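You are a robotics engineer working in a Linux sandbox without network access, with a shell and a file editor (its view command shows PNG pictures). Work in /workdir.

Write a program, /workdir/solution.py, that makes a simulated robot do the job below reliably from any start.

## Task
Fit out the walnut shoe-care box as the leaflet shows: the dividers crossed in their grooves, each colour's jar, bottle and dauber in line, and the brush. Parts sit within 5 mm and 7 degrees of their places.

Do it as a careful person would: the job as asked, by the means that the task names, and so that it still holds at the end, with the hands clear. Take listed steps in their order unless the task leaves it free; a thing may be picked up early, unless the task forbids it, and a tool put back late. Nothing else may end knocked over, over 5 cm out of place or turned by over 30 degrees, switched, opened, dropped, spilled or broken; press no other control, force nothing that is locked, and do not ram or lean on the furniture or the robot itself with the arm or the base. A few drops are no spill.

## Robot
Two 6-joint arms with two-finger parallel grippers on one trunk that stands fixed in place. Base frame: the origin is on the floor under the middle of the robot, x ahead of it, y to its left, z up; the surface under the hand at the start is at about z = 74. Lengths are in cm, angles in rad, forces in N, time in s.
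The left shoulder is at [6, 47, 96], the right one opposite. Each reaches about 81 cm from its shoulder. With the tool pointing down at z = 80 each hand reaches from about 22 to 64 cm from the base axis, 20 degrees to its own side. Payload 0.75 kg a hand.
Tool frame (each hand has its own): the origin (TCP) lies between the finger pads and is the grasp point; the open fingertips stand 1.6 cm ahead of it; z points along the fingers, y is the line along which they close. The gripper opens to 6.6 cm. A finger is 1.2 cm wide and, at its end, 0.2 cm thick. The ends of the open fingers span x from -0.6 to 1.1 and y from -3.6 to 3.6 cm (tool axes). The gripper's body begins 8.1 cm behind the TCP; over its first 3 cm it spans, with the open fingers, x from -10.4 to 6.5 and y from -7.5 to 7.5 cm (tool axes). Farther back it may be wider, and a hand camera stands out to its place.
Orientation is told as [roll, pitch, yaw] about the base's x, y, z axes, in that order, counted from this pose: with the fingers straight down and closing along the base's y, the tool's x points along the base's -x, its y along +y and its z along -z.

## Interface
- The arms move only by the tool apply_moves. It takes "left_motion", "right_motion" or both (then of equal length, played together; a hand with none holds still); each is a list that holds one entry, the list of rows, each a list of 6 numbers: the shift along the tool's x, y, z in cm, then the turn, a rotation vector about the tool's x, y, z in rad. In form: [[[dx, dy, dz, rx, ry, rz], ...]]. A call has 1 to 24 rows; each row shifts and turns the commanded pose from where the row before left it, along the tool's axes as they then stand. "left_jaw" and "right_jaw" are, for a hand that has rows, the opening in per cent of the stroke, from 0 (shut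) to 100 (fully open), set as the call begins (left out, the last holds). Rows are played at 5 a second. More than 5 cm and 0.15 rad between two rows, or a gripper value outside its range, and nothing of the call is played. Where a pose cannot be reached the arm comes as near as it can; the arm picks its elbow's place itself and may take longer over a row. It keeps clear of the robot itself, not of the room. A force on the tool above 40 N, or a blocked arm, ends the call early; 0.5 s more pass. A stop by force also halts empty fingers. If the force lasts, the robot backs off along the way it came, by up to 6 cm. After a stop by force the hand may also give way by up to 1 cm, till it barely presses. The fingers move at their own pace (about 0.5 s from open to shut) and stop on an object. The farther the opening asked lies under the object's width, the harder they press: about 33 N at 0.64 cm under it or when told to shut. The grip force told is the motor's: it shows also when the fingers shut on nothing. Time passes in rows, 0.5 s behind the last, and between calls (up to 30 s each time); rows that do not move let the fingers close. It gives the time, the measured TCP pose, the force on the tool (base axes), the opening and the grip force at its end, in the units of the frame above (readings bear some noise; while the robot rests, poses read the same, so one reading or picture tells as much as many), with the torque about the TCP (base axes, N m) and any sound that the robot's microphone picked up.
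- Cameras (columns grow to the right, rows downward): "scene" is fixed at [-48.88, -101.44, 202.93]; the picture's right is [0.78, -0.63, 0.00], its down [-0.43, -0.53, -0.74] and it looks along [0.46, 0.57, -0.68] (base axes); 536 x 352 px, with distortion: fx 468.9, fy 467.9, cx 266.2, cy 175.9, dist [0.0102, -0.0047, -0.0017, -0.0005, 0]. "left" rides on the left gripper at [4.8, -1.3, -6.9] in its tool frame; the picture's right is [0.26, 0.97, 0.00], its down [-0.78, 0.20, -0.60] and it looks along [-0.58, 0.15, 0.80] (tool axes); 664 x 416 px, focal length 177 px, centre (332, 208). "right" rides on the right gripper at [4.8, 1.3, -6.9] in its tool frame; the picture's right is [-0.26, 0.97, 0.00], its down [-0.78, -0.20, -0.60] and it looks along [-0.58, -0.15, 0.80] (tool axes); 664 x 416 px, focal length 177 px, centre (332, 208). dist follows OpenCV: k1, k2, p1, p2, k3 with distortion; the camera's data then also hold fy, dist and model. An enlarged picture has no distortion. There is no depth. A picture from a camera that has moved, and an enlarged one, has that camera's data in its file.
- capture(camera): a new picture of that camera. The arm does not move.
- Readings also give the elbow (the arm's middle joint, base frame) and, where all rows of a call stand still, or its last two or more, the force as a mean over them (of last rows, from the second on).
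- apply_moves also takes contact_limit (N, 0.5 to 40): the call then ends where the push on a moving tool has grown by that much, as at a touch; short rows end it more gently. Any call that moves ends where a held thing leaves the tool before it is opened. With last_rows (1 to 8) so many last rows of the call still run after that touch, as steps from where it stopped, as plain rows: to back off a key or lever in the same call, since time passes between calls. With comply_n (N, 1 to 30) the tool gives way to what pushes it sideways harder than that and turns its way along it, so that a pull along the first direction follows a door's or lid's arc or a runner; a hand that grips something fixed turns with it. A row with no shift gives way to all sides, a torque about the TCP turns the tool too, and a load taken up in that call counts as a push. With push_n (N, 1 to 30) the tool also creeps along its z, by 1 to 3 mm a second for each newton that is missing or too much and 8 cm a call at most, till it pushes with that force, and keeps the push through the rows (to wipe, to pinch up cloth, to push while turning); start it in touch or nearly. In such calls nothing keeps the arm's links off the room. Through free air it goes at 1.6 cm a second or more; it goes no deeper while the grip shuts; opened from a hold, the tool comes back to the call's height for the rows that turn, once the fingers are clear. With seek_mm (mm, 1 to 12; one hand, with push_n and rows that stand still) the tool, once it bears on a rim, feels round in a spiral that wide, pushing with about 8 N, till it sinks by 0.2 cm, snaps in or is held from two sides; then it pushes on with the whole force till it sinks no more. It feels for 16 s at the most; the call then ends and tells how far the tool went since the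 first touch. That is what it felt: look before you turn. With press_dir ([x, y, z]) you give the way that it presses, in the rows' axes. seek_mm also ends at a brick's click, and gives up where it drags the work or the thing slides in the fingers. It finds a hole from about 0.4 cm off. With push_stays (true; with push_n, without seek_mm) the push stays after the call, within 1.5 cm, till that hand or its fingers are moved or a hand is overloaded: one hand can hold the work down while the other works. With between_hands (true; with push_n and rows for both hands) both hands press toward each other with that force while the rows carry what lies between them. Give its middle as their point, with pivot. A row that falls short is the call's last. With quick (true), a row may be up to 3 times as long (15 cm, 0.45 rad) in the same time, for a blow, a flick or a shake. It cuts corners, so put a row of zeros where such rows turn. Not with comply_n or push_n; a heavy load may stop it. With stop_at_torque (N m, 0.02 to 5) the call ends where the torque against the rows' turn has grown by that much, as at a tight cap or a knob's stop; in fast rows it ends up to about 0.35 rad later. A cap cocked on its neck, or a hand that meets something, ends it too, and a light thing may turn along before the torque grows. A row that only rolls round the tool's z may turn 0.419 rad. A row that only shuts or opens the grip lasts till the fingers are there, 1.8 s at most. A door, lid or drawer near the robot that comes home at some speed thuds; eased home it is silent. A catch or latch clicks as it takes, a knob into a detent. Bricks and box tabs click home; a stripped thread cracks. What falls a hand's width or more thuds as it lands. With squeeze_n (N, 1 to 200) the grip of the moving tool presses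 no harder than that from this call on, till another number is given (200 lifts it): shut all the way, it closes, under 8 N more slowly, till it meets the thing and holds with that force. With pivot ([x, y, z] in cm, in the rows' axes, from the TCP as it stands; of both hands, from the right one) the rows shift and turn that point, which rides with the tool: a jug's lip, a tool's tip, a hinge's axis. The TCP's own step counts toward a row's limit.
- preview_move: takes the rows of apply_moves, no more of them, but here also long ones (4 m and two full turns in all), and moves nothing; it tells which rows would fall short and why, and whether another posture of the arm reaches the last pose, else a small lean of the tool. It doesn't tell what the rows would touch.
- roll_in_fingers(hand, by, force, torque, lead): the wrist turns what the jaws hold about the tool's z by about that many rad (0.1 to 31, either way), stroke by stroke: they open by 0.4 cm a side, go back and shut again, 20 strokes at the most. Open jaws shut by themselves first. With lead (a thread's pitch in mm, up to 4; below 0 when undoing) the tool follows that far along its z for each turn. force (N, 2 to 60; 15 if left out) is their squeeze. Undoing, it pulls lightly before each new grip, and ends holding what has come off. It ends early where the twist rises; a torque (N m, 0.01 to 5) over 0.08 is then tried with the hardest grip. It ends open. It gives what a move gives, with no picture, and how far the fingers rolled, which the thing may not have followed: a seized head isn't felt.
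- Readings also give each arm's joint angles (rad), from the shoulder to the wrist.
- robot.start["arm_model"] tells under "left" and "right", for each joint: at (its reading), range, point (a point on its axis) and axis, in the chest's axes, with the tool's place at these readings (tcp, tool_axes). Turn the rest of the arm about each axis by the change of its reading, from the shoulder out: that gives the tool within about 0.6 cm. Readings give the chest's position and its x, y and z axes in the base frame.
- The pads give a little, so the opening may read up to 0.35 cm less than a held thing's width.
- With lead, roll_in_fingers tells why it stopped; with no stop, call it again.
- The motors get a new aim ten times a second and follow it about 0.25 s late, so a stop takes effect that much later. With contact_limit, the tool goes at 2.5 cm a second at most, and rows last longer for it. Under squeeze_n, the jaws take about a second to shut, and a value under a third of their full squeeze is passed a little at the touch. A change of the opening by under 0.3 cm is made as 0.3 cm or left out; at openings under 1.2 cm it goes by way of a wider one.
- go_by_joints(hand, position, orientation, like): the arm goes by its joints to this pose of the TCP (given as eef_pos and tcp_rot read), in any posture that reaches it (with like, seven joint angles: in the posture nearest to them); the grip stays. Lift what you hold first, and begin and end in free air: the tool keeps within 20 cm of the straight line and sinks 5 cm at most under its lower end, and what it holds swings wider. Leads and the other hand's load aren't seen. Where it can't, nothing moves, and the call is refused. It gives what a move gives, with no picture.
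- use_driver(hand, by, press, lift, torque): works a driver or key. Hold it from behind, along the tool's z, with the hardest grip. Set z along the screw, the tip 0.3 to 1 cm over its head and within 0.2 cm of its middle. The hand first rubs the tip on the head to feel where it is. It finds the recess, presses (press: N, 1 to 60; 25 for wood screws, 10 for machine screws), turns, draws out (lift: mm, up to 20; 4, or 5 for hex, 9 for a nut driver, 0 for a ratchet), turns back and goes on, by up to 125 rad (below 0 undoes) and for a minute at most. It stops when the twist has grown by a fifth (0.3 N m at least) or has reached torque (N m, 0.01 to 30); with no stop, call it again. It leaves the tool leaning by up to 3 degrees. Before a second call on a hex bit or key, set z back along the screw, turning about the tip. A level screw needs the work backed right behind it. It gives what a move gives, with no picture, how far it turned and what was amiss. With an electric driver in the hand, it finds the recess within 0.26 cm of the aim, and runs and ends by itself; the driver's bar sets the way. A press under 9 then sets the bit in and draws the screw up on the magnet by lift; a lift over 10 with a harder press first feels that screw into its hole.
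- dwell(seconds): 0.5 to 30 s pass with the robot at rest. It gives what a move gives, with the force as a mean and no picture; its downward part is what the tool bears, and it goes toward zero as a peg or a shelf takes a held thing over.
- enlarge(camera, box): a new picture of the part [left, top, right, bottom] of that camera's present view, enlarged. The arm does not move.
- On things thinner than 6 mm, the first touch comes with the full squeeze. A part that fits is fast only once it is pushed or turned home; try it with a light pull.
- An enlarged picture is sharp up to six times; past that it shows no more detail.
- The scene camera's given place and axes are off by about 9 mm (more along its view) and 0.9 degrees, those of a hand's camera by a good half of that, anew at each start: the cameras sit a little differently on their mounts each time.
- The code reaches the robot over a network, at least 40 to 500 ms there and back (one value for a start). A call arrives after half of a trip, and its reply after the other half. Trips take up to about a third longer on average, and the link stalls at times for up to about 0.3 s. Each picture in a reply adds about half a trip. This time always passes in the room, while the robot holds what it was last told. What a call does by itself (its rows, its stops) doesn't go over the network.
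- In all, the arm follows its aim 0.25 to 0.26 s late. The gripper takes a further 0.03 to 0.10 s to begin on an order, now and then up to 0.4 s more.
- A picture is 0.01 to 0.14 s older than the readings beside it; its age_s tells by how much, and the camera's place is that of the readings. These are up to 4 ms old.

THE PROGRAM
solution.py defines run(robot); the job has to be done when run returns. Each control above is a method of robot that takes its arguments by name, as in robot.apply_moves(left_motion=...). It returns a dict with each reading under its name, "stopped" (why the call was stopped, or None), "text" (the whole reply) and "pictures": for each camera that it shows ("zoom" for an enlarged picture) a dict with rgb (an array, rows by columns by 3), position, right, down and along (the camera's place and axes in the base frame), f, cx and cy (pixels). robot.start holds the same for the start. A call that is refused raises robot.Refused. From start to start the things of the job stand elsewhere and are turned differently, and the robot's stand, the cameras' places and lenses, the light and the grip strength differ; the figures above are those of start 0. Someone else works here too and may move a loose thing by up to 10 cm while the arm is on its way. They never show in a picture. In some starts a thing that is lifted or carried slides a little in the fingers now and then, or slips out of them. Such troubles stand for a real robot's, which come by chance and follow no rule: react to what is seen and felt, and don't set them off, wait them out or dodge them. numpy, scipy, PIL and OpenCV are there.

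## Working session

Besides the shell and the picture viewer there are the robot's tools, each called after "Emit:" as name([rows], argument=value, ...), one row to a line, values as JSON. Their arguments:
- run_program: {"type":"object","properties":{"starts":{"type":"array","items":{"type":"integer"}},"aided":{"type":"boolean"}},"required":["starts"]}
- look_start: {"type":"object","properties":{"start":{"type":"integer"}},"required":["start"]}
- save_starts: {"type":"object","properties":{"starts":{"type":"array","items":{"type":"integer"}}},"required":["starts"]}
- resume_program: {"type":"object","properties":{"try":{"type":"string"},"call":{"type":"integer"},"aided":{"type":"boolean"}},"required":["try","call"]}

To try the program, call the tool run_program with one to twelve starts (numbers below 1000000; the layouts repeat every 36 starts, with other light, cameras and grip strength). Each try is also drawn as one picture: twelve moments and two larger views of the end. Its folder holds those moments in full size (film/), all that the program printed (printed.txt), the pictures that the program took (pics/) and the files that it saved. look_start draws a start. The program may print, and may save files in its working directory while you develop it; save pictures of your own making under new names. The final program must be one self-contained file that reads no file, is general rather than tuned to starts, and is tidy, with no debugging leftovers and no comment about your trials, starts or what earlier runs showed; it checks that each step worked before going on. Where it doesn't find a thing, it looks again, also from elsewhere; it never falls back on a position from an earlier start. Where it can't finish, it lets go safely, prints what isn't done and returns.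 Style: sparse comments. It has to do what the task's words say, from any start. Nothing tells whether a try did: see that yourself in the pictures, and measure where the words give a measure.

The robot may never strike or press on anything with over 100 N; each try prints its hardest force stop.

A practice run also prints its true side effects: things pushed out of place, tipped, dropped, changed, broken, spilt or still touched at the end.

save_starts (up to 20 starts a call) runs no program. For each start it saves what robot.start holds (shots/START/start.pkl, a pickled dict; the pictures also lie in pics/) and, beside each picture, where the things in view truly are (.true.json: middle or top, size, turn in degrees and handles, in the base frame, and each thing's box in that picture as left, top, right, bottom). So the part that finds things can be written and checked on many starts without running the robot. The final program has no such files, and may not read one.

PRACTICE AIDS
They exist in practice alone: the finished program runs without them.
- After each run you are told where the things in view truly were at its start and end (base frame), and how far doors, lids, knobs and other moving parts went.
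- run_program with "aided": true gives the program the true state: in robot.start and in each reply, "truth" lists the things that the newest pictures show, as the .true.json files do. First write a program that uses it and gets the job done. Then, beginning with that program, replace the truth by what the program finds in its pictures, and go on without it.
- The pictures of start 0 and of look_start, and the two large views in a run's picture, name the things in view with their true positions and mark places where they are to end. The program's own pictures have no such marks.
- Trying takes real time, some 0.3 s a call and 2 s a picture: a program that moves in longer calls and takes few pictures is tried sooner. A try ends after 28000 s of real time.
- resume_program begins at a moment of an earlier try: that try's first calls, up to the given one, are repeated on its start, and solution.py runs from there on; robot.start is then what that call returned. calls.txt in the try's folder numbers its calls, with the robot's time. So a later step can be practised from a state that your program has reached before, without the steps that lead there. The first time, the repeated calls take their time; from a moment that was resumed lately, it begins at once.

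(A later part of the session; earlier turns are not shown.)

```bash
cd /workdir && ls && cat final.sh build.sh && wc -l src/*.py
```

```text
__pycache__
build.sh
dev
final.sh
final_030.py
pics
runs
shots
solution.py
src
src_019
src_021
src_023
src_025
src_027
src_029
src_041
start0
view
#!/bin/sh
# builds the final solution: no debugging lines
cd /workdir && cat src/*.py | grep -v '# dbg$' > solution.py && printf '\n\ndef run(robot):\n    Job(robot).run()\n' >> solution.py && python3 -c "import ast;ast.parse(open('solution.py').read())" && wc -l solution.py
#!/bin/bash
cd /workdir; cat src/*.py "$@" > solution.py; python3 -m py_compile solution.py
   107 src/a_geometry.py
   260 src/b_shapes.py
   236 src/c_vision.py
   265 src/d_arm.py
   320 src/e_world.py
   336 src/f_bench.py
   205 src/g_plan.py
   344 src/h_job.py
  2073 total
```

```bash
cd /workdir && cat src/a_geometry.py src/b_shapes.py
```

```text
"""Fits out the shoe-care box: dividers, jars, bottles, daubers, brush. Lengths in cm."""
import collections
import functools
import itertools
import math

import cv2
import numpy as np
from scipy.spatial.transform import Rotation

TABLE = 74.0
UP = np.array([0.0, 0.0, 1.0])
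DOWN_TOOL = np.diag([-1.0, 1.0, -1.0])
HANDS = ("left", "right")
RNG = np.random.default_rng(0)


# ---------------------------------------------------------------- geometry

def unit(v):
    v = np.asarray(v, float)
    return v / np.maximum(np.linalg.norm(v, axis=-1, keepdims=True), 1e-12)


def turn(w):
    return Rotation.from_rotvec(w).as_matrix()


def turn_of(R):
    return Rotation.from_matrix(R).as_rotvec()


def pose(p=(0, 0, 0), R=None):
    T = np.eye(4)
    T[:3, 3] = p
    if R is not None:
        T[:3, :3] = R
    return T


def planar(x, y, z, yaw):
    return pose((x, y, z), turn([0, 0, yaw]))


def inv(T):
    out = np.zeros_like(T)
    Rt = np.swapaxes(T[..., :3, :3], -1, -2)
    out[..., :3, :3] = Rt
    out[..., :3, 3] = -(Rt @ T[..., :3, 3:])[..., 0]
    out[..., 3, 3] = 1
    return out


def carry(T, X):
    return np.asarray(X, float) @ np.swapaxes(T[..., :3, :3], -1, -2) + (T[..., None, :3, 3] if T.ndim > 2 else T[:3, 3])


def shifted(T, d):
    out = T.copy()
    out[..., :3, 3] += d
    return out


def backed(T, d):
    return T @ pose((0, 0, -d))


def about(point, w, shift=(0, 0, 0)):
    R = turn(w)
    return pose(np.asarray(point) - R @ point + shift, R)


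def gap(A, B):
    """Shift and turn, in base axes, that lead from pose A to pose B."""
    return np.r_[B[:3, 3] - A[:3, 3], turn_of(B[:3, :3] @ A[:3, :3].T)]


def between(A, B, t):
    d = gap(A, B) * t
    return pose(A[:3, 3] + d[:3], turn(d[3:]) @ A[:3, :3])


def heading(v):
    return math.atan2(v[1], v[0])


def tool_pose(p, azimuth, lean=0.0, roll=0.0):
    return pose(p, turn([0, 0, azimuth]) @ turn([0, -lean, 0]) @ DOWN_TOOL @ turn([0, 0, roll]))


class Freedom:
    """Small motions about a centre that a pose is unsure by: shift and turn, one standard deviation a column."""

    def __init__(self, centre, basis):
        self.centre, self.basis = np.asarray(centre, float), basis

    def motion(self, a):
        d = self.basis @ a
        return about(self.centre, d[3:], d[:3])

    def flow(self, X):
        return np.cross(self.basis[3:].T[None], (X - self.centre)[:, None]) + self.basis[:3].T[None]


def loose(centre, shifts, turns, axes=np.eye(3)):
    sizes = np.r_[np.broadcast_to(shifts, 3), np.broadcast_to(turns, 3)]
    return Freedom(centre, (np.kron(np.eye(2), axes) * sizes)[:, sizes > 0])


# ---------------------------------------------------------------- shapes

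COLOURS = ("black", "brown", "red", "blue")
MATERIALS = ("walnut", "felt", "pine", "beech", "white", "finger") + COLOURS + tuple(c + " labelled" for c in COLOURS)


class Shape:
    """Sampled edges for the fitting, and blocks and cylinders for hiding and for clearance."""

    def __init__(self):
        self.rows, self.cones = [], []
        self.blocks, self.cylinders = [], []
        self.table = None

    def bounds(self):
        solids = self.blocks + [((-r, -r, z0), (r, r, z1)) for r, z0, z1 in self.cylinders]
        return np.array([np.min(solids, (0, 1)), np.max(solids, (0, 1))])

    def centre(self):
        return self.bounds.mean(0)

    def extent(self):
        return self.bounds[1] - self.centre

    def edge(self, P, Q, na, nb, material, step=0.35, concave=False):
        P, Q, na, nb = np.array(P, float), np.array(Q, float), unit(na), unit(nb)
        n = max(1, round(np.linalg.norm(Q - P) / step))
        sign = 1 if concave else -1
        sa, sb = sign * unit(nb - na * (na @ nb)), sign * unit(na - nb * (na @ nb))
        for t in (np.arange(n) + 0.5) / n:
            self.rows.append(np.r_[P + t * (Q - P), na, nb, sa, sb, MATERIALS.index(material)])

    def rim(self, outline, level, normal, material, axes=np.eye(3), step=0.35):
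        """Edges between a flat face and its walls; the solid lies left of the outline."""
        for P, Q in zip(outline, outline[1:] + outline[:1]):
            out = np.array([Q[1] - P[1], P[0] - Q[0], 0])
            self.edge(axes @ (*P, level), axes @ (*Q, level), axes @ (0, 0, normal), axes @ out, material, step)

    def corners(self, outline, lo, hi, material, axes=np.eye(3), step=0.35):
        for O, P, Q in zip(outline[-1:] + outline[:-1], outline, outline[1:] + outline[:1]):
            na, nb = np.array([P[1] - O[1], O[0] - P[0], 0]), np.array([Q[1] - P[1], P[0] - Q[0], 0])
            if np.cross(na, nb)[2] > 0:
                self.edge(axes @ (*P, lo), axes @ (*P, hi), axes @ na, axes @ nb, material, step)

    def lathe(self, profile, materials):
        """A turned body from (radius, height) points, listed from the foot to the top."""
        flat = [unit([z1 - z0, r0 - r1]) for (r0, z0), (r1, z1) in zip(profile, profile[1:])]
        for i, material in enumerate(materials):
            (r0, z0), (r1, z1) = profile[i:i + 2]
            if material is None:
                continue
            if abs(z1 - z0) > 0.25:
                self.cones.append((r0, z0, r1, z1, MATERIALS.index(material)))
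            if i and flat[i - 1][0] * flat[i][1] - flat[i - 1][1] * flat[i][0] > 0.1:
                for a in np.linspace(0, 2 * np.pi, int(12 + 14 * r0), endpoint=False):
                    e = np.array([math.cos(a), math.sin(a), 0])
                    na, nb = (e * n[0] + UP * n[1] for n in flat[i - 1:i + 1])
                    self.edge(e * r0 + UP * z0, e * r0 + UP * z0, na, nb, material)

    def edges(self, eye, up):
        """Points, tangents, inward directions and materials of the edges that show from the eye."""
        if self.table is None:
            self.table = np.array(self.rows)
        X, na, nb, sa, sb = (self.table[:, i:i + 3] for i in range(0, 15, 3))
        sight = unit(eye - X)
        fa, fb = (na * sight).sum(1) > 0.02, (nb * sight).sum(1) > 0.02
        lit = (na - nb) @ up
        use_a = fa & (~fb | (lit > 0.55))
        use_b = fb & (~fa | (lit < -0.55))
        keep = use_a | use_b
        inward = np.where(use_a[:, None], sa, sb)
        parts = [np.c_[X, unit(np.cross(na, nb)), inward, self.table[:, 15]][keep]]
        reach, facing = max(math.hypot(eye[0], eye[1]), 1e-6), heading(eye)
        for r0, z0, r1, z1, material in self.cones:
            slope = (r1 - r0) / (z1 - z0)
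            cos = (r0 + slope * (eye[2] - z0)) / reach
            if abs(cos) >= 1:
                continue
            n = max(2, round((z1 - z0) / 0.25))
            z = z0 + (z1 - z0) * (np.arange(n) + 0.5) / n
            for a in (facing + math.acos(cos), facing - math.acos(cos)):
                e = np.array([math.cos(a), math.sin(a), 0])
                rest = np.tile(np.r_[unit(e * slope + UP), -e, material], (n, 1))
                parts.append(np.c_[np.outer(r0 + slope * (z - z0), e) + np.outer(z, UP), rest])
        E = np.concatenate(parts)
        return E[~self.hides(E[:, :3], eye, -0.03)]

    def hides(self, X, eye, grow=0.0):
        d = eye - X
        d = np.where(np.abs(d) < 1e-9, 1e-9, d)
        hidden = np.zeros(len(X), bool)
        for lo, hi in self.blocks:
            t0, t1 = (np.subtract(lo, grow) - X) / d, (np.add(hi, grow) - X) / d
            near, far = np.minimum(t0, t1).max(1), np.maximum(t0, t1).min(1)
            hidden |= (near < far) & (far > 0) & (near < 1)
        for r, z0, z1 in self.cylinders:
            a, b = (d[:, :2] ** 2).sum(1), (d[:, :2] * X[:, :2]).sum(1)
            root = np.sqrt(np.maximum(b * b - a * ((X[:, :2] ** 2).sum(1) - (r + grow) ** 2), 0))
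            t0, t1 = (z0 - grow - X[:, 2]) / d[:, 2], (z1 + grow - X[:, 2]) / d[:, 2]
            near = np.maximum((-b - root) / a, np.minimum(t0, t1))
            far = np.minimum((-b + root) / a, np.maximum(t0, t1))
            hidden |= (near < far) & (far > 0) & (near < 1)
        return hidden

    def distance(self, X):
        best = np.full(X.shape[:-1], 99.0)
        for lo, hi in self.blocks:
            d = np.maximum(np.subtract(lo, X), X - hi)
            best = np.minimum(best, np.linalg.norm(np.maximum(d, 0), axis=-1) + np.minimum(d.max(-1), 0))
        if self.cylinders:
            radius = np.hypot(X[..., 0], X[..., 1])
            for r, z0, z1 in self.cylinders:
                a, b = radius - r, np.maximum(z0 - X[..., 2], X[..., 2] - z1)
                best = np.minimum(best, np.hypot(np.maximum(a, 0), np.maximum(b, 0)) + np.minimum(np.maximum(a, b), 0))
        return best


def rectangle(x0, x1, y0, y1):
    return [(x0, y0), (x1, y0), (x1, y1), (x0, y1)]


# The box's frame: x towards the rail with the holes, y away from the brush bay, z from the table.
RIM, FLOOR = 4.4, 1.0
COLUMNS = (11.45, 5.65, -0.15, -5.95)
GROOVES = (8.55, 2.75, -3.05)
CROSS = (-1.1, 2.75)
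JAR_ROW, BOTTLE_ROW, HOLE_ROW, BAY = -4.0, 1.8, 6.2, -11.85


def box_shape():
    s = Shape()
    outer, bay = rectangle(-7.6, 7.6, -15.05, 15.05), rectangle(-7.0, 7.0, -14.25, -9.45)
    g, x = 0.36, CROSS[0]
    well = [(-6.6, -8.55), (x - g, -8.55), (x - g, -8.95), (x + g, -8.95), (x + g, -8.55), (4.4, -8.55)]
    for y in GROOVES[::-1]:
        well += [(4.4, y - g), (4.8, y - g), (4.8, y + g), (4.4, y + g)]
    well += [(4.4, 14.05), (x + g, 14.05), (x + g, 14.45), (x - g, 14.45), (x - g, 14.05), (-6.6, 14.05)]
    for y in GROOVES:
        well += [(-6.6, y + g), (-7.0, y + g), (-7.0, y - g), (-6.6, y - g)]
    holes = [[(HOLE_ROW + 0.66 * math.cos(a), y - 0.66 * math.sin(a)) for a in np.arange(16) * np.pi / 8] for y in COLUMNS]
    for outline in [outer, well[::-1], bay[::-1]] + holes:
        s.rim(outline, RIM, 1, "walnut", step=0.3)
    s.corners(outer, 1.0, RIM, "walnut")
    for outline in (rectangle(-6.6, 4.4, -8.55, 14.05), rectangle(-7.0, 4.4, -14.25, -9.45)):
        for P, Q in zip(outline, outline[1:] + outline[:1]):
            s.edge((*P, 1.06), (*Q, 1.06), UP, (P[1] - Q[1], Q[0] - P[0], 0), "felt", 0.4, concave=True)
    s.blocks = [((-7.6, -15.05, 0), (7.6, 15.05, FLOOR)), ((-7.6, -15.05, 0), (7.6, -14.25, RIM)),
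                ((-7.6, -15.05, 0), (-7.0, 15.05, RIM)), ((7.0, -15.05, 0), (7.6, 15.05, RIM)),
                ((-7.0, 14.45, 0), (7.0, 15.05, RIM)), ((-7.0, -9.45, 0), (7.0, -8.95, RIM)),
                ((4.8, -9.0, 0), (7.0, 14.5, RIM))]
    for y in COLUMNS:
        s.blocks += [((-7.0, y - 2.54, 0), (-6.6, y + 2.54, RIM)), ((4.4, y - 2.54, 0), (4.8, y + 2.54, RIM))]
    for x in (JAR_ROW, BOTTLE_ROW):
        s.blocks += [((x - 2.54, 14.05, 0), (x + 2.54, 14.45, RIM)), ((x - 2.54, -8.95, 0), (x + 2.54, -8.55, RIM))]
    return s


def divider_shape(long):
    s = Shape()
    half = 11.65 if long else 5.85
    outline = [(-half, 0)]
    if not long:
        outline += [(-0.36, 0), (-0.36, 1.75), (0.36, 1.75), (0.36, 0)]
    outline += [(half, 0), (half, 3.4)]
    if long:
        for x in (5.8, 0, -5.8):
            outline += [(x + 0.36, 3.4), (x + 0.36, 1.65), (x - 0.36, 1.65), (x - 0.36, 3.4)]
    outline += [(-half, 3.4)]
    axes = np.array([[1.0, 0, 0], [0, 0, -1], [0, 1, 0]])
    s.rim(outline, 0.3, 1, "pine", axes, 0.25)
    s.rim(outline, -0.3, -1, "pine", axes, 0.25)
    s.corners(outline, -0.3, 0.3, "pine", axes, 0.1)
    if long:
        s.blocks = [((-half, -0.3, 0), (half, 0.3, 1.65))]
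        s.blocks += [((a, -0.3, 0), (b, 0.3, 3.4)) for a, b in ((-half, -6.16), (-5.44, -0.36), (0.36, 5.44), (6.16, half))]
    else:
        s.blocks = [((-half, -0.3, 1.75), (half, 0.3, 3.4)), ((-half, -0.3, 0), (-0.36, 0.3, 3.4)), ((0.36, -0.3, 0), (half, 0.3, 3.4))]
    return s


def jar_shape(colour):
    s = Shape()
    s.lathe([(0, 0), (2.1, 0), (2.3, 0.25), (2.3, 3.35), (2.05, 3.7), (2.05, 5.3), (0, 5.3)],
            [colour + " labelled"] * 3 + [colour] * 3)
    s.cylinders = [(2.28, 0.2, 3.35), (2.04, 0, 5.3)]
    return s


def bottle_shape(colour):
    s = Shape()
    s.lathe([(0, 0), (2.05, 0), (2.25, 0.25), (2.25, 5.0), (1.75, 5.85), (1.15, 6.35), (1.15, 8.4), (0, 8.4)],
            [colour + " labelled"] * 3 + [colour] * 2 + ["white"] * 2)
    s.cylinders = [(2.23, 0.2, 5.0), (1.73, 0, 5.85), (1.14, 0, 8.4)]
    return s


def dauber_shape(colour):
    s = Shape()
    s.lathe([(0, 0), (0.55, 0), (0.55, 7.3), (0.62, 8.1), (1.08, 8.9), (1.08, 9.7), (0.7, 10.4), (0, 10.4)],
            [colour, colour, None, colour, colour, colour, colour])
    s.cylinders = [(0.54, 0, 10.4), (1.06, 8.9, 9.7), (0.69, 8.3, 10.4)]
    return s


def brush_shape():
    s = Shape()
    outline = [(cx + 1.4 * math.cos(a), cy + 1.4 * math.sin(a))
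               for k, (cx, cy) in enumerate(((5.0, 0.55), (-5.0, 0.55), (-5.0, -0.55), (5.0, -0.55)))
               for a in (k + np.arange(4) / 3) * np.pi / 2]
    s.rim(outline, 4.9, 1, "beech")
    s.rim(outline, 3.1, -1, "beech")
    s.corners(outline, 3.1, 4.9, "beech")
    s.blocks = [((-5.0, -1.94, 3.1), (5.0, 1.94, 4.9)), ((-6.38, -0.55, 3.1), (6.38, 0.55, 4.9)), ((-5.9, -1.5, 0), (5.9, 1.5, 4.9))]
    return s


# The fingers' middle lies beside the TCP by PAD along the tool's x; their ends are TIP ahead of it.
PAD, TIP = 0.25, 1.6


def finger_shape(side, opening):
    s = Shape()
    ring = [[np.array([PAD + x, side * (opening / 2 + y), TIP - d]) for x, y in
             ((0.5 + 0.227 * d, 0.02 + 0.088 * d), (0.5 + 0.227 * d, 0.1 + 0.389 * d),
              (-0.5 - 0.326 * d, 0.1 + 0.389 * d), (-0.5 - 0.326 * d, 0.02 + 0.088 * d))] for d in (0, 3)]
    normals = [unit(side * np.cross(ring[1][i] - ring[0][i], ring[0][(i + 1) % 4] - ring[0][i])) for i in range(4)]
    for i in range(4):
        s.edge(ring[0][i], ring[1][i], normals[i - 1], normals[i], "finger", 0.15)
        s.edge(ring[0][i], ring[0][(i + 1) % 4], normals[i], UP, "finger", 0.06)
    return s


def finger_hull(side, opening):
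    points = [(PAD + sx * w, side * (opening / 2 + y), z) for sx in (-1, 1)
              for w, ys, z in ((0.6, (-0.07, 0.2), TIP + 0.08), (2.3, (0.3, 2.75), -3.5), (2.5, (0.3, 3.3), -5.0)) for y in ys]
    return np.array(points + [(1.0, side * (opening / 2 + 9), -6.0), (-3.0, side * (opening / 2 + 0.3), -8.0)])


def gripper_shape():
    s = Shape()
    s.blocks = [((-10.4, -7.5, -28), (6.8, 7.5, -6)), ((-2.3, -5, -6), (2.6, 5, -2)), ((-1.4, -2.8, -2), (1.7, 2.8, TIP))]
    return s


def gripper_balls(side, opening):
    """Rows of x, y, z and radius in the tool's frame."""
    balls = [(4.9, -1.3 * side, -7.9, 1.9), (3.5, -1.0 * side, -10.0, 1.6), (-5, 0, -10.8, 2.8), (-8, 0, -10.8, 2.8),
             (0, 0, -9.6, 2.6), (0, 0, -14, 4), (0, 0, -19, 4), (-5, 0, -15, 3)]
    for sign in (1, -1):
        balls += [(0, sign * (opening / 2 + 2.6), -6, 2.3), (0, sign * 5.2, -9.6, 2.6)]
        for d in (0.05, 0.8, 1.7, 2.8, 4.0, 5.2):
            r = 0.05 + 0.15 * d
            for x in np.linspace(r - 0.5 - 0.326 * d, 0.5 + 0.227 * d - r, 2 if d < 1 else 3):
                balls.append((PAD + x, sign * (opening / 2 + 0.06 + 0.239 * d), TIP - d, r))
    return np.array(balls)
```

```bash
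cd /workdir && cat src/c_vision.py src/d_arm.py
```

```text
# ---------------------------------------------------------------- pictures and fitting

TABLE_COLOUR = np.array([135.0, 145.0, 152.0])
# Shades of each material beside a table of the colour above, the first two as lit from the top, and the leeway of their hue.
SHADES = {
    "walnut": ([(116, 94, 85), (90, 72, 64), (60, 46, 38), (37, 29, 21), (27, 20, 12)], 0.075),
    "felt": ([(45, 71, 56), (36, 58, 45), (24, 42, 31)], 0.08),
    "pine": ([(235, 219, 185), (195, 177, 143), (132, 113, 85), (100, 82, 57), (78, 61, 39)], 0.055),
    "beech": ([(217, 175, 117), (184, 145, 94), (129, 98, 60), (85, 62, 36)], 0.055),
    "red": ([(157, 64, 72), (142, 47, 55), (110, 35, 40), (78, 20, 22), (80, 38, 33), (58, 28, 30)], 0.1),
    "brown": ([(154, 107, 81), (140, 89, 57), (112, 70, 42), (78, 48, 26), (55, 40, 30)], 0.07),
    "blue": ([(72, 96, 170), (53, 77, 149), (38, 57, 112), (24, 37, 74), (42, 44, 62)], 0.09),
    "black": ([(68, 72, 78), (51, 52, 56), (30, 31, 32), (15, 13, 12), (38, 33, 26)], 0.06),
    "dark": ([(48, 48, 50), (30, 31, 32), (15, 13, 12), (41, 33, 22), (56, 47, 35)], 0.07),
    "brass": ([(210, 190, 110), (164, 139, 68), (120, 92, 34), (99, 68, 19)], 0.09),
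    "white": ([(241, 252, 261), (210, 222, 230), (155, 158, 161), (120, 121, 121)], 0.045),
    "label": ([(160, 160, 157), (126, 125, 121), (98, 96, 92)], 0.03),
    "table": ([(140, 150, 157), (118, 127, 133), (92, 98, 102)], 0.04),
    "finger": ([(38, 39, 41), (20, 21, 22), (8, 8, 8)], 0.12),
}


def hue_space(rgb):
    c = np.log(np.asarray(rgb, np.float32) + 20)
    return np.stack([c[..., 0] - c[..., 1], c[..., 2] - c[..., 1], c.mean(-1)], -1)


HUE_LOW, HUE_STEP, HUE_BINS = np.float32([-0.9, -0.9, 3.0]), np.float32([0.0125, 0.0125, 0.07]), (170, 140, 42)


@functools.lru_cache(100)
def shade_table(shades, widths):
    axes = np.ix_(*[low + step * np.arange(n) for low, step, n in zip(HUE_LOW, HUE_STEP, HUE_BINS)])
    distances = (sum(np.float32((axis - s) / w) ** 2 for axis, s, w in zip(axes, shade, widths)) for shade in hue_space(shades))
    return np.uint8(255.5 / (1 + (functools.reduce(np.minimum, distances) / 4) ** 2)).ravel()


def palette(material, ceiling):
    """How much each bin of the hue space looks like a material, from 0 to 255, to a camera that clips at the ceiling."""
    shades, leeway = SHADES[material.split()[0]]
    shades, range_ = (shades[:2], 0.16) if material.endswith(" top") else (shades, 0.22)
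    clipped = [tuple(np.minimum(bright, ceiling)) for bright in np.outer((0.9, 1, 1.12), shades[0]) if (bright > ceiling).any()]
    return shade_table(tuple(shades + clipped), (leeway, leeway, range_))


def sample(image, uv):
    uv = np.ascontiguousarray(uv, np.float32)
    flat = uv.reshape(-1, 2)
    padded = np.zeros((-(-len(flat) // 512) * 512, 2), np.float32)
    padded[:len(flat)] = flat
    out = cv2.remap(image, padded.reshape(-1, 512, 2), None, cv2.INTER_LINEAR, borderMode=cv2.BORDER_CONSTANT)
    return out.reshape(-1, *image.shape[2:])[:len(flat)].reshape(uv.shape[:-1] + image.shape[2:])


class View:
    """A picture with the camera's pose and the parts that the fingers leave free."""

    def __init__(self, picture, camera, covers=()):
        self.camera, self.f = camera, picture["f"]
        self.centre = np.array([picture["cx"], picture["cy"]]) - 0.5
        rgb = picture["rgb"][:int(self.centre[1] + 0.85 * self.f) + 3]
        self.rgb, self.ceiling = cv2.GaussianBlur(rgb.astype(np.float32), (0, 0), 0.6), np.full(3, 255.0)
        self.free = np.zeros(rgb.shape[:2], np.uint8)
        self.free[3:-3, 3:-3] = 255
        for points in covers:
            local = self.local(points)
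            local[:, 2] = np.maximum(local[:, 2], 0.3)
            hull = cv2.convexHull((self.centre + self.f * local[:, :2] / local[:, 2:]).astype(np.int32))
            cv2.fillConvexPoly(self.free, hull, 0)

    def balance(self, table):
        self.rgb *= np.float32(TABLE_COLOUR / table)
        self.ceiling *= TABLE_COLOUR / table

    @property
    def eye(self):
        return self.camera[:3, 3]

    def local(self, X):
        return (X - self.eye) @ self.camera[:3, :3]

    def project(self, X):
        c = self.local(X)
        return np.where(c[..., 2:] > 0.5, self.centre + self.f * c[..., :2] / np.maximum(c[..., 2:], 0.5), -1e4)

    def sees(self, X):
        return sample(self.free, self.project(X)) > 252

    def rays(self, step=1):
        v, u = np.indices(self.free.shape, np.float32)[:, ::step, ::step]
        return unit(np.stack([u - self.centre[0], v - self.centre[1], np.full_like(u, self.f)], -1)) @ self.camera[:3, :3].T

    def table_colour(self, cast, leeway):
        """The commonest greyish colour where the picture shows the work area."""
        rays = self.rays(3)
        X = self.eye + rays * (TABLE - self.eye[2]) / np.minimum(rays[..., 2:], -1e-3)
        pixels = cv2.blur(self.rgb, (3, 3))[::3, ::3][(self.free[::3, ::3] > 0) & (np.abs(X[..., :2] - (43, 0)) < (23, 52)).all(-1)] / cast
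        d = hue_space(pixels) - hue_space(TABLE_COLOUR)
        fair = (np.abs(d[:, :2]).max(1) < leeway) & (np.abs(d[:, 2]) < 0.65)
        if fair.sum() < 300:
            return None
        pixels, d = pixels[fair], d[fair] / (0.025, 0.025, 0.15)
        seeds = d[::max(1, len(d) // 150)]
        weights = np.exp(-0.5 * ((d[None, ::4] - seeds[:, None]) ** 2).sum(-1))
        best = weights[weights.sum(1).argmax()]
        return best @ pixels[::4] / best.sum()

    def bins(self):
        bins = np.rint((hue_space(self.rgb) - HUE_LOW) / HUE_STEP).astype(np.int32)
        return np.ravel_multi_index(np.moveaxis(bins, -1, 0), HUE_BINS, mode="clip").astype(np.int32)

    def likeness(self, material):
        if material.endswith(" labelled"):
            return np.maximum(self.likeness(material.split()[0]), self.likeness("label"))
        peak = self.ceiling.max()
        return palette(material, np.rint(self.ceiling / peak * 100) / 100 * round(peak, -1)).take(self.bins)


class Edges:
    """The model's edges in one view, with the picture's evidence along each edge point's normal."""

    def __init__(self, view, shape, T, freedom, reach, blockers, most):
        E = shape.edges(carry(inv(T), view.eye), T[2, :3])
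        X = carry(T, E[:, :3])
        keep = view.sees(X)
        for other, where in blockers:
            back = inv(where)
            keep &= ~other.hides(carry(back, X), carry(back, view.eye), -0.02)
        keep = np.flatnonzero(keep)
        keep = keep[np.linspace(0, len(keep) - 1, min(most, len(keep))).astype(int)]
        E, X = E[keep], X[keep]
        self.count = len(X)
        if not self.count:
            return
        uv = view.project(X)
        along = unit(view.project(X + 0.01 * E[:, 3:6] @ T[:3, :3].T) - uv)
        normal = along[:, ::-1] * (1, -1)
        inward = view.project(X + 0.01 * E[:, 6:9] @ T[:3, :3].T) - uv
        normal *= np.where((normal * inward).sum(1) > 0, -1, 1)[:, None]
        moved = view.project(X[:, None] + 0.01 * freedom.flow(X))
        self.slope = ((moved - uv[:, None]) * normal[:, None]).sum(-1) / 0.01
        self.pixel = view.local(X)[:, 2] / view.f
        self.runs = E[:, 3:5] ** 2
        half = int(np.clip(reach * np.percentile(np.linalg.norm(self.slope, axis=1), 90), 4, 90)) + 3
        self.offsets = np.arange(-half, half + 1.0)
        line = uv[:, None] + normal[:, None] * self.offsets[:, None]
        profile = sum(sample(view.rgb, line + along[:, None] * k) for k in (-1.2, 0, 1.2)) / 3
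        step = np.linalg.norm(np.roll(profile, -1, 1) - np.roll(profile, 1, 1), axis=2)
        before, after = np.roll(step, 1, 1), np.roll(step, -1, 1)
        peak = (step > before) & (step >= after) & (np.roll(sample(view.free, line), -1, 1) > 252)
        peak[:, :2] = peak[:, -2:] = False
        self.exact = self.offsets + 0.5 * (before - after) / np.minimum(before - 2 * step + after, -1e-6) * peak
        contrast = (step / (profile.mean(2) + 35)) ** 2
        inside = np.zeros_like(step)
        for m in np.unique(E[:, 9]).astype(int):
            rows = E[:, 9] == m
            inside[rows] = sample(view.likeness(MATERIALS[m]), line[rows]) / 255
        inner, outer = np.maximum(np.roll(inside, 1, 1), np.roll(inside, 2, 1)), np.roll(inside, -2, 1)
        self.weight = peak * contrast / (contrast + 0.015) * inner * (1 - 0.3 * outer)

    def votes(self, blur):
        spread = np.exp(-0.5 * (np.arange(-int(3 * blur) - 1, int(3 * blur) + 2) / blur) ** 2)
        return np.minimum(cv2.filter2D(self.weight.astype(np.float32), -1, spread[None], borderType=cv2.BORDER_CONSTANT),
                          cv2.dilate(self.weight.astype(np.float32), np.ones((1, 2 * int(2 * blur) + 3))))

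    def match(self, a, width):
        d = self.exact - (self.slope @ a)[:, None]
        fit = self.weight * np.exp(-0.5 * (d / width) ** 2)
        k = np.arange(self.count), fit.argmax(1)
        return d[k], fit[k]


class Fit:
    """The score is the share of the edges that were found; weakest is that of those along x or those along y."""

    def __init__(self, motion, information, matches=np.zeros(0), runs=np.zeros((0, 2))):
        self.motion, self.information, self.count = motion, information, len(matches)
        self.score = matches.sum() / max(self.count, 1)
        self.weakest = ((matches @ runs + 10 * self.score) / (runs.sum(0) + 10)).min()


def search(sets, size, samples=1500):
    """Coarse alignment: a shrinking cloud of trial motions votes on the edge evidence."""
    cloud = RNG.normal(size=(samples, size)) * 1.1
    total = sum(e.count for e in sets)
    for _ in range(7):
        spread = np.linalg.cholesky(np.cov(cloud.T).reshape(size, size) + 1e-8 * np.eye(size))
        score = -0.004 * (cloud ** 2).sum(1)
        for e in sets:
            blur = max(0.9, 0.22 * np.median(np.linalg.norm(e.slope @ spread, axis=1)))
            at = np.clip(np.rint(cloud @ e.slope.T - e.offsets[0]).astype(int), 0, len(e.offsets) - 1)
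            score += e.votes(blur)[np.arange(e.count), at].sum(1) / total
        elite = cloud[np.argsort(-score)[:samples // 25]]
        jitter = np.linalg.cholesky(np.cov(elite.T).reshape(size, size) + 1e-8 * np.eye(size))
        cloud = elite[RNG.integers(len(elite), size=samples)] + 0.5 * RNG.normal(size=(samples, size)) @ jitter.T
        cloud[0] = elite[0]
    return cloud[0]


def fit(sights, freedom, blockers=(), coarse=True):
    """Moves the shapes in sights, a list of (view, shape, pose), as one body onto the pictures' edges."""
    size = freedom.basis.shape[1]
    a = np.zeros(size)

    def gather(reach, most):
        D = freedom.motion(a)
        here = Freedom(carry(D, freedom.centre), freedom.basis)
        sets = [Edges(view, shape, D @ T, here, reach, blockers, most) for view, shape, T in sights]
        return [e for e in sets if e.count]

    for reach in ((3.0, 1.0) if coarse else ()):
        sets = gather(reach, max(60, 260 // len(sights)))
        if sum(e.count for e in sets) < 8:
            return Fit(np.eye(4), np.eye(size))
        for e in sets:
            e.slope *= reach / 3
        a = a + search(sets, size) * reach / 3
    for widths in ((2.5, 2.0, 1.5, 1.5), (1.5, 1.2, 1.0, 1.0)):
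        sets = gather(0.3, 900)
        if sum(e.count for e in sets) < 8:
            return Fit(np.eye(4), np.eye(size))
        step = np.zeros(size)
        for width in widths:
            H, g, matches = np.eye(size), -(a + step), []
            for e in sets:
                d, w = e.match(step, width * np.maximum(1, 0.035 / e.pixel)[:, None])
                matches.append(w)
                w = w / (1.0 + (0.05 / e.pixel) ** 2)
                H += e.slope.T @ (e.slope * w[:, None])
                g += e.slope.T @ (w * d)
            step = step + np.linalg.solve(H, g)
        a = a + step
    return Fit(freedom.motion(a), H, np.concatenate(matches), np.concatenate([e.runs for e in sets]))


# ---------------------------------------------------------------- arms

JOINTS = [0, 1, 3, 4, 5, 6]
LINK_TO_TOOL = np.array([[0.0, 0, 1], [0, 1, 0], [-1, 0, 0]])
STRAIGHTEST = 0.25
OPEN = 6.6
DECK = np.array([14.0, 82.0])  # x and z of the front edge of the robot's own body
WRIST = np.array([(5, 0, -8, 2), (-8, 0, -10.8, 2.8), (0, 5.9, -6, 2.3), (0, -5.9, -6, 2.3), (0, 5.2, -9.6, 2.6), (0, -5.2, -9.6, 2.6),
                  (0, 0, -14, 4), (0, 0, -20, 4)])


def spin(axis, angle):
    R = np.zeros(np.shape(angle) + (3, 3))
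    i, j = (axis + 1) % 3, (axis + 2) % 3
    R[..., axis, axis] = 1
    R[..., i, i] = R[..., j, j] = np.cos(angle)
    R[..., j, i] = np.sin(angle)
    R[..., i, j] = -np.sin(angle)
    return R


class Linkage:
    """Closed-form kinematics in the angles waist, shoulder, elbow bend, forearm roll, wrist pitch, roll."""

    def __init__(self, model, chest):
        points = carry(chest, np.array(model["point"])[JOINTS])
        tool = chest @ pose(model["tcp"], Rotation.from_matrix(np.array(model["tool_axes"]).T).as_matrix())
        self.shoulder = points[1]
        self.upper, self.fore = np.linalg.norm(points[2] - points[1]), np.linalg.norm(points[4] - points[2])
        self.hand = np.linalg.norm(tool[:3, 3] - points[4])
        c, _ = self.solve(tool)
        fore = spin(2, c[0]) @ spin(1, c[1] + c[2])
        axes = [UP, fore[:, 1], fore[:, 1], fore[:, 0], (fore @ spin(0, c[3]))[:, 1], tool[:3, 2]]
        self.sign = np.sign((np.array(model["axis"])[JOINTS] @ chest[:3, :3].T * axes).sum(1))
        self.zero = c - self.sign * np.array(model["at"])[JOINTS]
        self.low, self.high = np.sort(np.array(model["range"])[JOINTS].T * self.sign + self.zero, axis=0)

    def forward(self, c):
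        c = np.asarray(c, float)
        upper = spin(2, c[..., 0]) @ spin(1, c[..., 1])
        fore = upper @ spin(1, c[..., 2])
        hand = fore @ spin(0, c[..., 3]) @ spin(1, c[..., 4]) @ spin(0, c[..., 5])
        T = np.zeros(c.shape[:-1] + (4, 4))
        T[..., :3, :3], T[..., 3, 3] = hand @ LINK_TO_TOOL, 1
        T[..., :3, 3] = self.shoulder + self.upper * upper[..., 0] + self.fore * fore[..., 0] + self.hand * hand[..., 0]
        return T

    def solve(self, T):
        """The angles for a pose, and by how much the arm falls short of it."""
        w = T[..., :3, 3] - self.hand * T[..., :3, 2] - self.shoulder
        radius, reach = np.hypot(w[..., 0], w[..., 1]), np.linalg.norm(w, axis=-1)
        a, b = self.upper, self.fore
        bend = np.arccos(np.clip((reach ** 2 - a * a - b * b) / (2 * a * b), -1, math.cos(STRAIGHTEST)))
        short = np.maximum(reach - np.sqrt(a * a + b * b + 2 * a * b * np.cos(bend)), 0)
        waist = np.arctan2(w[..., 1], w[..., 0])
        lift = -np.arctan2(w[..., 2], radius) - np.arctan2(b * np.sin(bend), a + b * np.cos(bend))
        M = np.swapaxes(spin(2, waist) @ spin(1, lift + bend), -1, -2) @ T[..., :3, :3] @ LINK_TO_TOOL.T
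        return np.stack([waist, lift, bend, np.arctan2(M[..., 1, 0], -M[..., 2, 0]),
                         np.arccos(np.clip(M[..., 0, 0], -1, 1)), np.arctan2(M[..., 0, 1], M[..., 0, 2])], -1), short


def picture_pose(picture):
    axes = np.array([picture["right"], picture["down"], picture["along"]]).T
    return pose(picture["position"], Rotation.from_matrix(axes).as_matrix())


class Mishap(Exception):
    """A step didn't work as planned."""


class Stopped(Mishap):
    """A move ended early."""


class BoxMoved(Mishap):
    """A picture doesn't show the box where it should."""


class Arm:
    """One arm: its calibration, and moves that allow for the friction in its joints."""

    def __init__(self, robot, hand):
        self.robot, self.hand = robot, hand
        start = robot.start
        self.links = Linkage(start["arm_model"][hand], pose(start["chest position"], np.array(start["chest axes"]).T))
        self.side = np.sign(self.links.shoulder[1])
        self.error = np.zeros(12)  # joint offsets, the fingers' shift, the camera's turn
        self.band = np.array([1.4, 23, 5, 1.5, 4, 2]) / 1000  # half of what each joint's friction swallows
        self.lessons = 0
        self.cast = np.ones(3)
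        self.level = 150.0
        self.jaw, self.held, self.grips = OPEN, None, None
        self.note(start)
        self.command = self.links.forward(self.now + self.lead(self.now, np.zeros(6)))
        self.mount = self.given_mount = inv(self.reading) @ picture_pose(start["pictures"][hand])

    def note(self, reply):
        self.reply = reply
        R = Rotation.from_euler("xyz", reply[self.hand + "_tcp_rot"]).as_matrix() @ DOWN_TOOL
        self.reading = pose(reply[self.hand + "_eef_pos"], R)
        self.opening = reply[self.hand + "_opening"]

    def capture(self):
        """A picture, with the angles and the opening. The arm creeps on after a move, so its pose is read anew."""
        picture = self.robot.capture(camera=self.hand)["pictures"][self.hand]
        self.reading = picture_pose(picture) @ inv(self.given_mount)
        return picture, self.now, self.opening

    def true_pose(self, c, error=None):
        error = self.error if error is None else error
        return self.links.forward(c + error[:6]) @ pose(error[6:9])

    def camera(self, c, error=None):
        error = self.error if error is None else error
        return self.true_pose(c, error) @ about((PAD, 0, TIP), error[9:]) @ self.mount

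    def angles(self, T):
        c, short = self.links.solve(T @ pose(-self.error[6:9]))
        return c - self.error[:6], short

    @property
    def now(self):
        return self.links.solve(self.reading)[0]

    @property
    def tool(self):
        return self.true_pose(self.now)

    @property
    def load(self):
        """The pose of the held part."""
        return self.tool @ inv(self.held[1])

    @property
    def balls(self):
        """The gripper and what it holds, in the tool's frame."""
        balls = gripper_balls(self.side, max(self.opening, self.jaw))
        if self.held:
            part, grasp = self.held
            balls = np.vstack([balls, np.c_[carry(inv(grasp), part.kind.balls[:, :3]), part.kind.balls[:, 3]]])
        return balls

    def strain(self, T):
        """How awkward poses are for this arm; infinite where it can't take them."""
        c, short = self.angles(T)
        margin = np.minimum(c - self.links.low, self.links.high - c).min(-1)
        bend, pitch = c[..., 2], c[..., 4]
        deck = (np.linalg.norm(np.maximum(carry(T, WRIST[:, :3])[..., ::2] - DECK, 0), axis=-1) - WRIST[:, 3]).min(-1)
        fair = (short < 1e-6) & (margin > 0.01) & (bend > STRAIGHTEST + 0.02) & (pitch > 0.17) & (np.abs(c[..., 3]) < 2.1) & (deck > 3.8)
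        cost = 8 * np.maximum(0.95 - bend, 0) ** 2 + 6 * np.maximum(0.7 - pitch, 0) ** 2 + np.maximum(bend - 2, 0) ** 2
        cost += 0.3 * c[..., 3] ** 2 + 0.04 * c[..., 5] ** 2 + 2 * np.maximum(5.3 - deck, 0) ** 2
        cost += 150 * np.maximum(0.055 - margin, 0) + 50 * np.maximum(0.38 - bend, 0) + 50 * np.maximum(0.32 - pitch, 0)
        return np.where(fair, cost, np.inf)

    def lead(self, c, way):
        """How far the command has to run ahead. The shoulder's friction in lifting grows with the arm's reach."""
        reach = self.links.upper * math.cos(c[1]) + self.links.fore * math.cos(c[1] + c[2])
        lead = way * self.band
        lead[1] = (way[1] - 1) * self.band[1] * max(0.3, (reach - 12) / 42)
        return lead

    def learn(self, miss, way):
        """The commanded pose can't be read: what a free move missed by corrects its estimate, and that of the friction."""
        miss = np.clip(miss, -0.02, 0.02) * (way != 0)
        gain = np.maximum((0.3, 0.5, 0.35, 0.2, 0.2, 0.2), 0.6 / (1 + 0.3 * self.lessons))
        rate = np.full(6, 0.05)
        gain[1], rate[1] = (gain[1], 0) if way[1] > 0 else (0.08, 0.2)
        self.command = self.links.forward(self.links.solve(self.command)[0] - gain * miss)
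        self.band = np.clip(self.band + rate * way * miss, 0, (0.005, 0.04, 0.012, 0.006, 0.008, 0.006))
        self.lessons += 1

    def play(self, poses):
        """Sends commanded poses, one a row."""
        for first in range(0, len(poses), 24):
            rows, before = [], self.command
            for T in poses[first:first + 24]:
                step = inv(before) @ T
                rows.append(np.r_[step[:3, 3], turn_of(step[:3, :3])].tolist())
                before = T
            orders = {self.hand + "_motion": [rows], self.hand + "_jaw": float(np.clip(self.jaw / OPEN * 100, 0, 100))}
            try:
                self.note(self.robot.apply_moves(**orders))
            except self.robot.Refused as refusal:
                raise Mishap(str(refusal)) from refusal
            self.command = before
            if self.reply["stopped"] or "out of reach" in self.reply["text"]:
                self.command, self.lessons = self.reading, 0
                raise Stopped(self.reply["stopped"] or "a pose is out of reach")
            if self.held and self.opening < self.grips.width - 0.45:
                raise Stopped("the part has left the fingers")

    def drive(self, commands):
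        """Sends commanded angles, one set a row, with rows between where a step is too long."""
        poses, before = [], self.command
        for T in self.links.forward(commands):
            d = gap(before, T)
            parts = math.ceil(max(np.linalg.norm(d[:3]) / 4.8, np.linalg.norm(d[3:]) / 0.145, 1e-9))
            poses += [between(before, T, (k + 1) / parts) for k in range(parts)]
            before = T
        self.play(poses)

    def track(self, rows):
        """Moves through angles, one set a row, and gives the way that each joint turned last."""
        commands, anchor, way = [], rows[0], np.zeros(6)
        for c in rows[1:]:
            turned = np.abs(c - anchor) > 0.001
            way, anchor = np.where(turned, np.sign(c - anchor), way), np.where(turned, c, anchor)
            commands.append(c + self.lead(c, way))
        self.drive(commands + commands[-1:])
        return way

    def follow(self, path, pace=4.0, free=True):
        path = np.vstack([self.now, path])
        steps = np.diff(path, axis=0)
        lengths = np.maximum(np.linalg.norm(np.diff(self.links.forward(path)[:, :3, 3], axis=0), axis=1),
                             np.maximum(28 * np.linalg.norm(steps, axis=1), 1e-6))
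        along, marks = np.r_[0, np.cumsum(lengths)], [0.0]
        while marks[-1] < along[-1]:
            marks.append(marks[-1] + min(pace, 0.3 * pace + 0.7 * marks[-1], 0.15 * pace + 0.45 * (along[-1] - marks[-1])))
        way = self.track(np.array([np.interp(marks, along, joint) for joint in path.T]).T)
        if free and self.reply[self.hand + "_ft_force"][2] < 10:
            self.learn(path[-1] - self.now, way)

    def nimble(self, c, point):
        """Angles that shift a point of the tool by 1 cm in x and in y, or turn it about the vertical, by waist and wrist alone."""
        here = self.true_pose(c) @ pose(point)
        slopes = np.array([gap(here, self.true_pose(c + 1e-4 * e) @ pose(point)) for e in np.eye(6)]).T / 1e-4
        weights = np.array([1, 1, 0.1, 1, 1, 8])[:, None]
        light = slopes * weights * (1, 0, 0, 1, 1, 1)
        return (np.linalg.solve(light.T @ light + 0.3 * np.eye(6), light.T) * weights.T)[:, [0, 1, 5]]

    def glide(self, T, pace=2.0, free=True):
        """Moves the tool along a straight line to a true pose."""
        here = self.tool
        count = 1 + int(np.linalg.norm(T[:3, 3] - here[:3, 3]) / 1.5)
        self.follow(self.angles(np.array([between(here, T, (k + 1) / count) for k in range(count)]))[0], pace, free)

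    def settle(self, T, point, across=0.1, tries=3):
        """Trims the level place of a point of the tool, and its heading, without turning the heavy joints back."""
        for _ in range(tries):
            d = gap(self.tool @ pose(point), T @ pose(point))
            if math.hypot(d[0], d[1]) < across and abs(d[5]) < 0.008:
                return
            self.follow([self.now + self.nimble(self.now, point) @ d[[0, 1, 5]]])

    def height(self, T, point):
        return (carry(self.tool, point) - carry(T, point))[2]

    def descend(self, T, point, across=0.1):
        """Comes down to a pose in two steps, so that the friction is known for the last."""
        for _ in range(2):
            for rest in (0.45, 0.05, 0.0):
                if self.height(T, point) > rest + 0.15:
                    self.glide(shifted(T, rest * UP), 1.0)
            self.settle(T, point, across)
            if self.height(T, point) > -0.25:
                return
            self.glide(shifted(T, 1.0 * UP), 1.0)
        self.glide(T, 1.0)

    def grip(self, width):
        self.jaw = width
        self.play([self.command] * 2)
```

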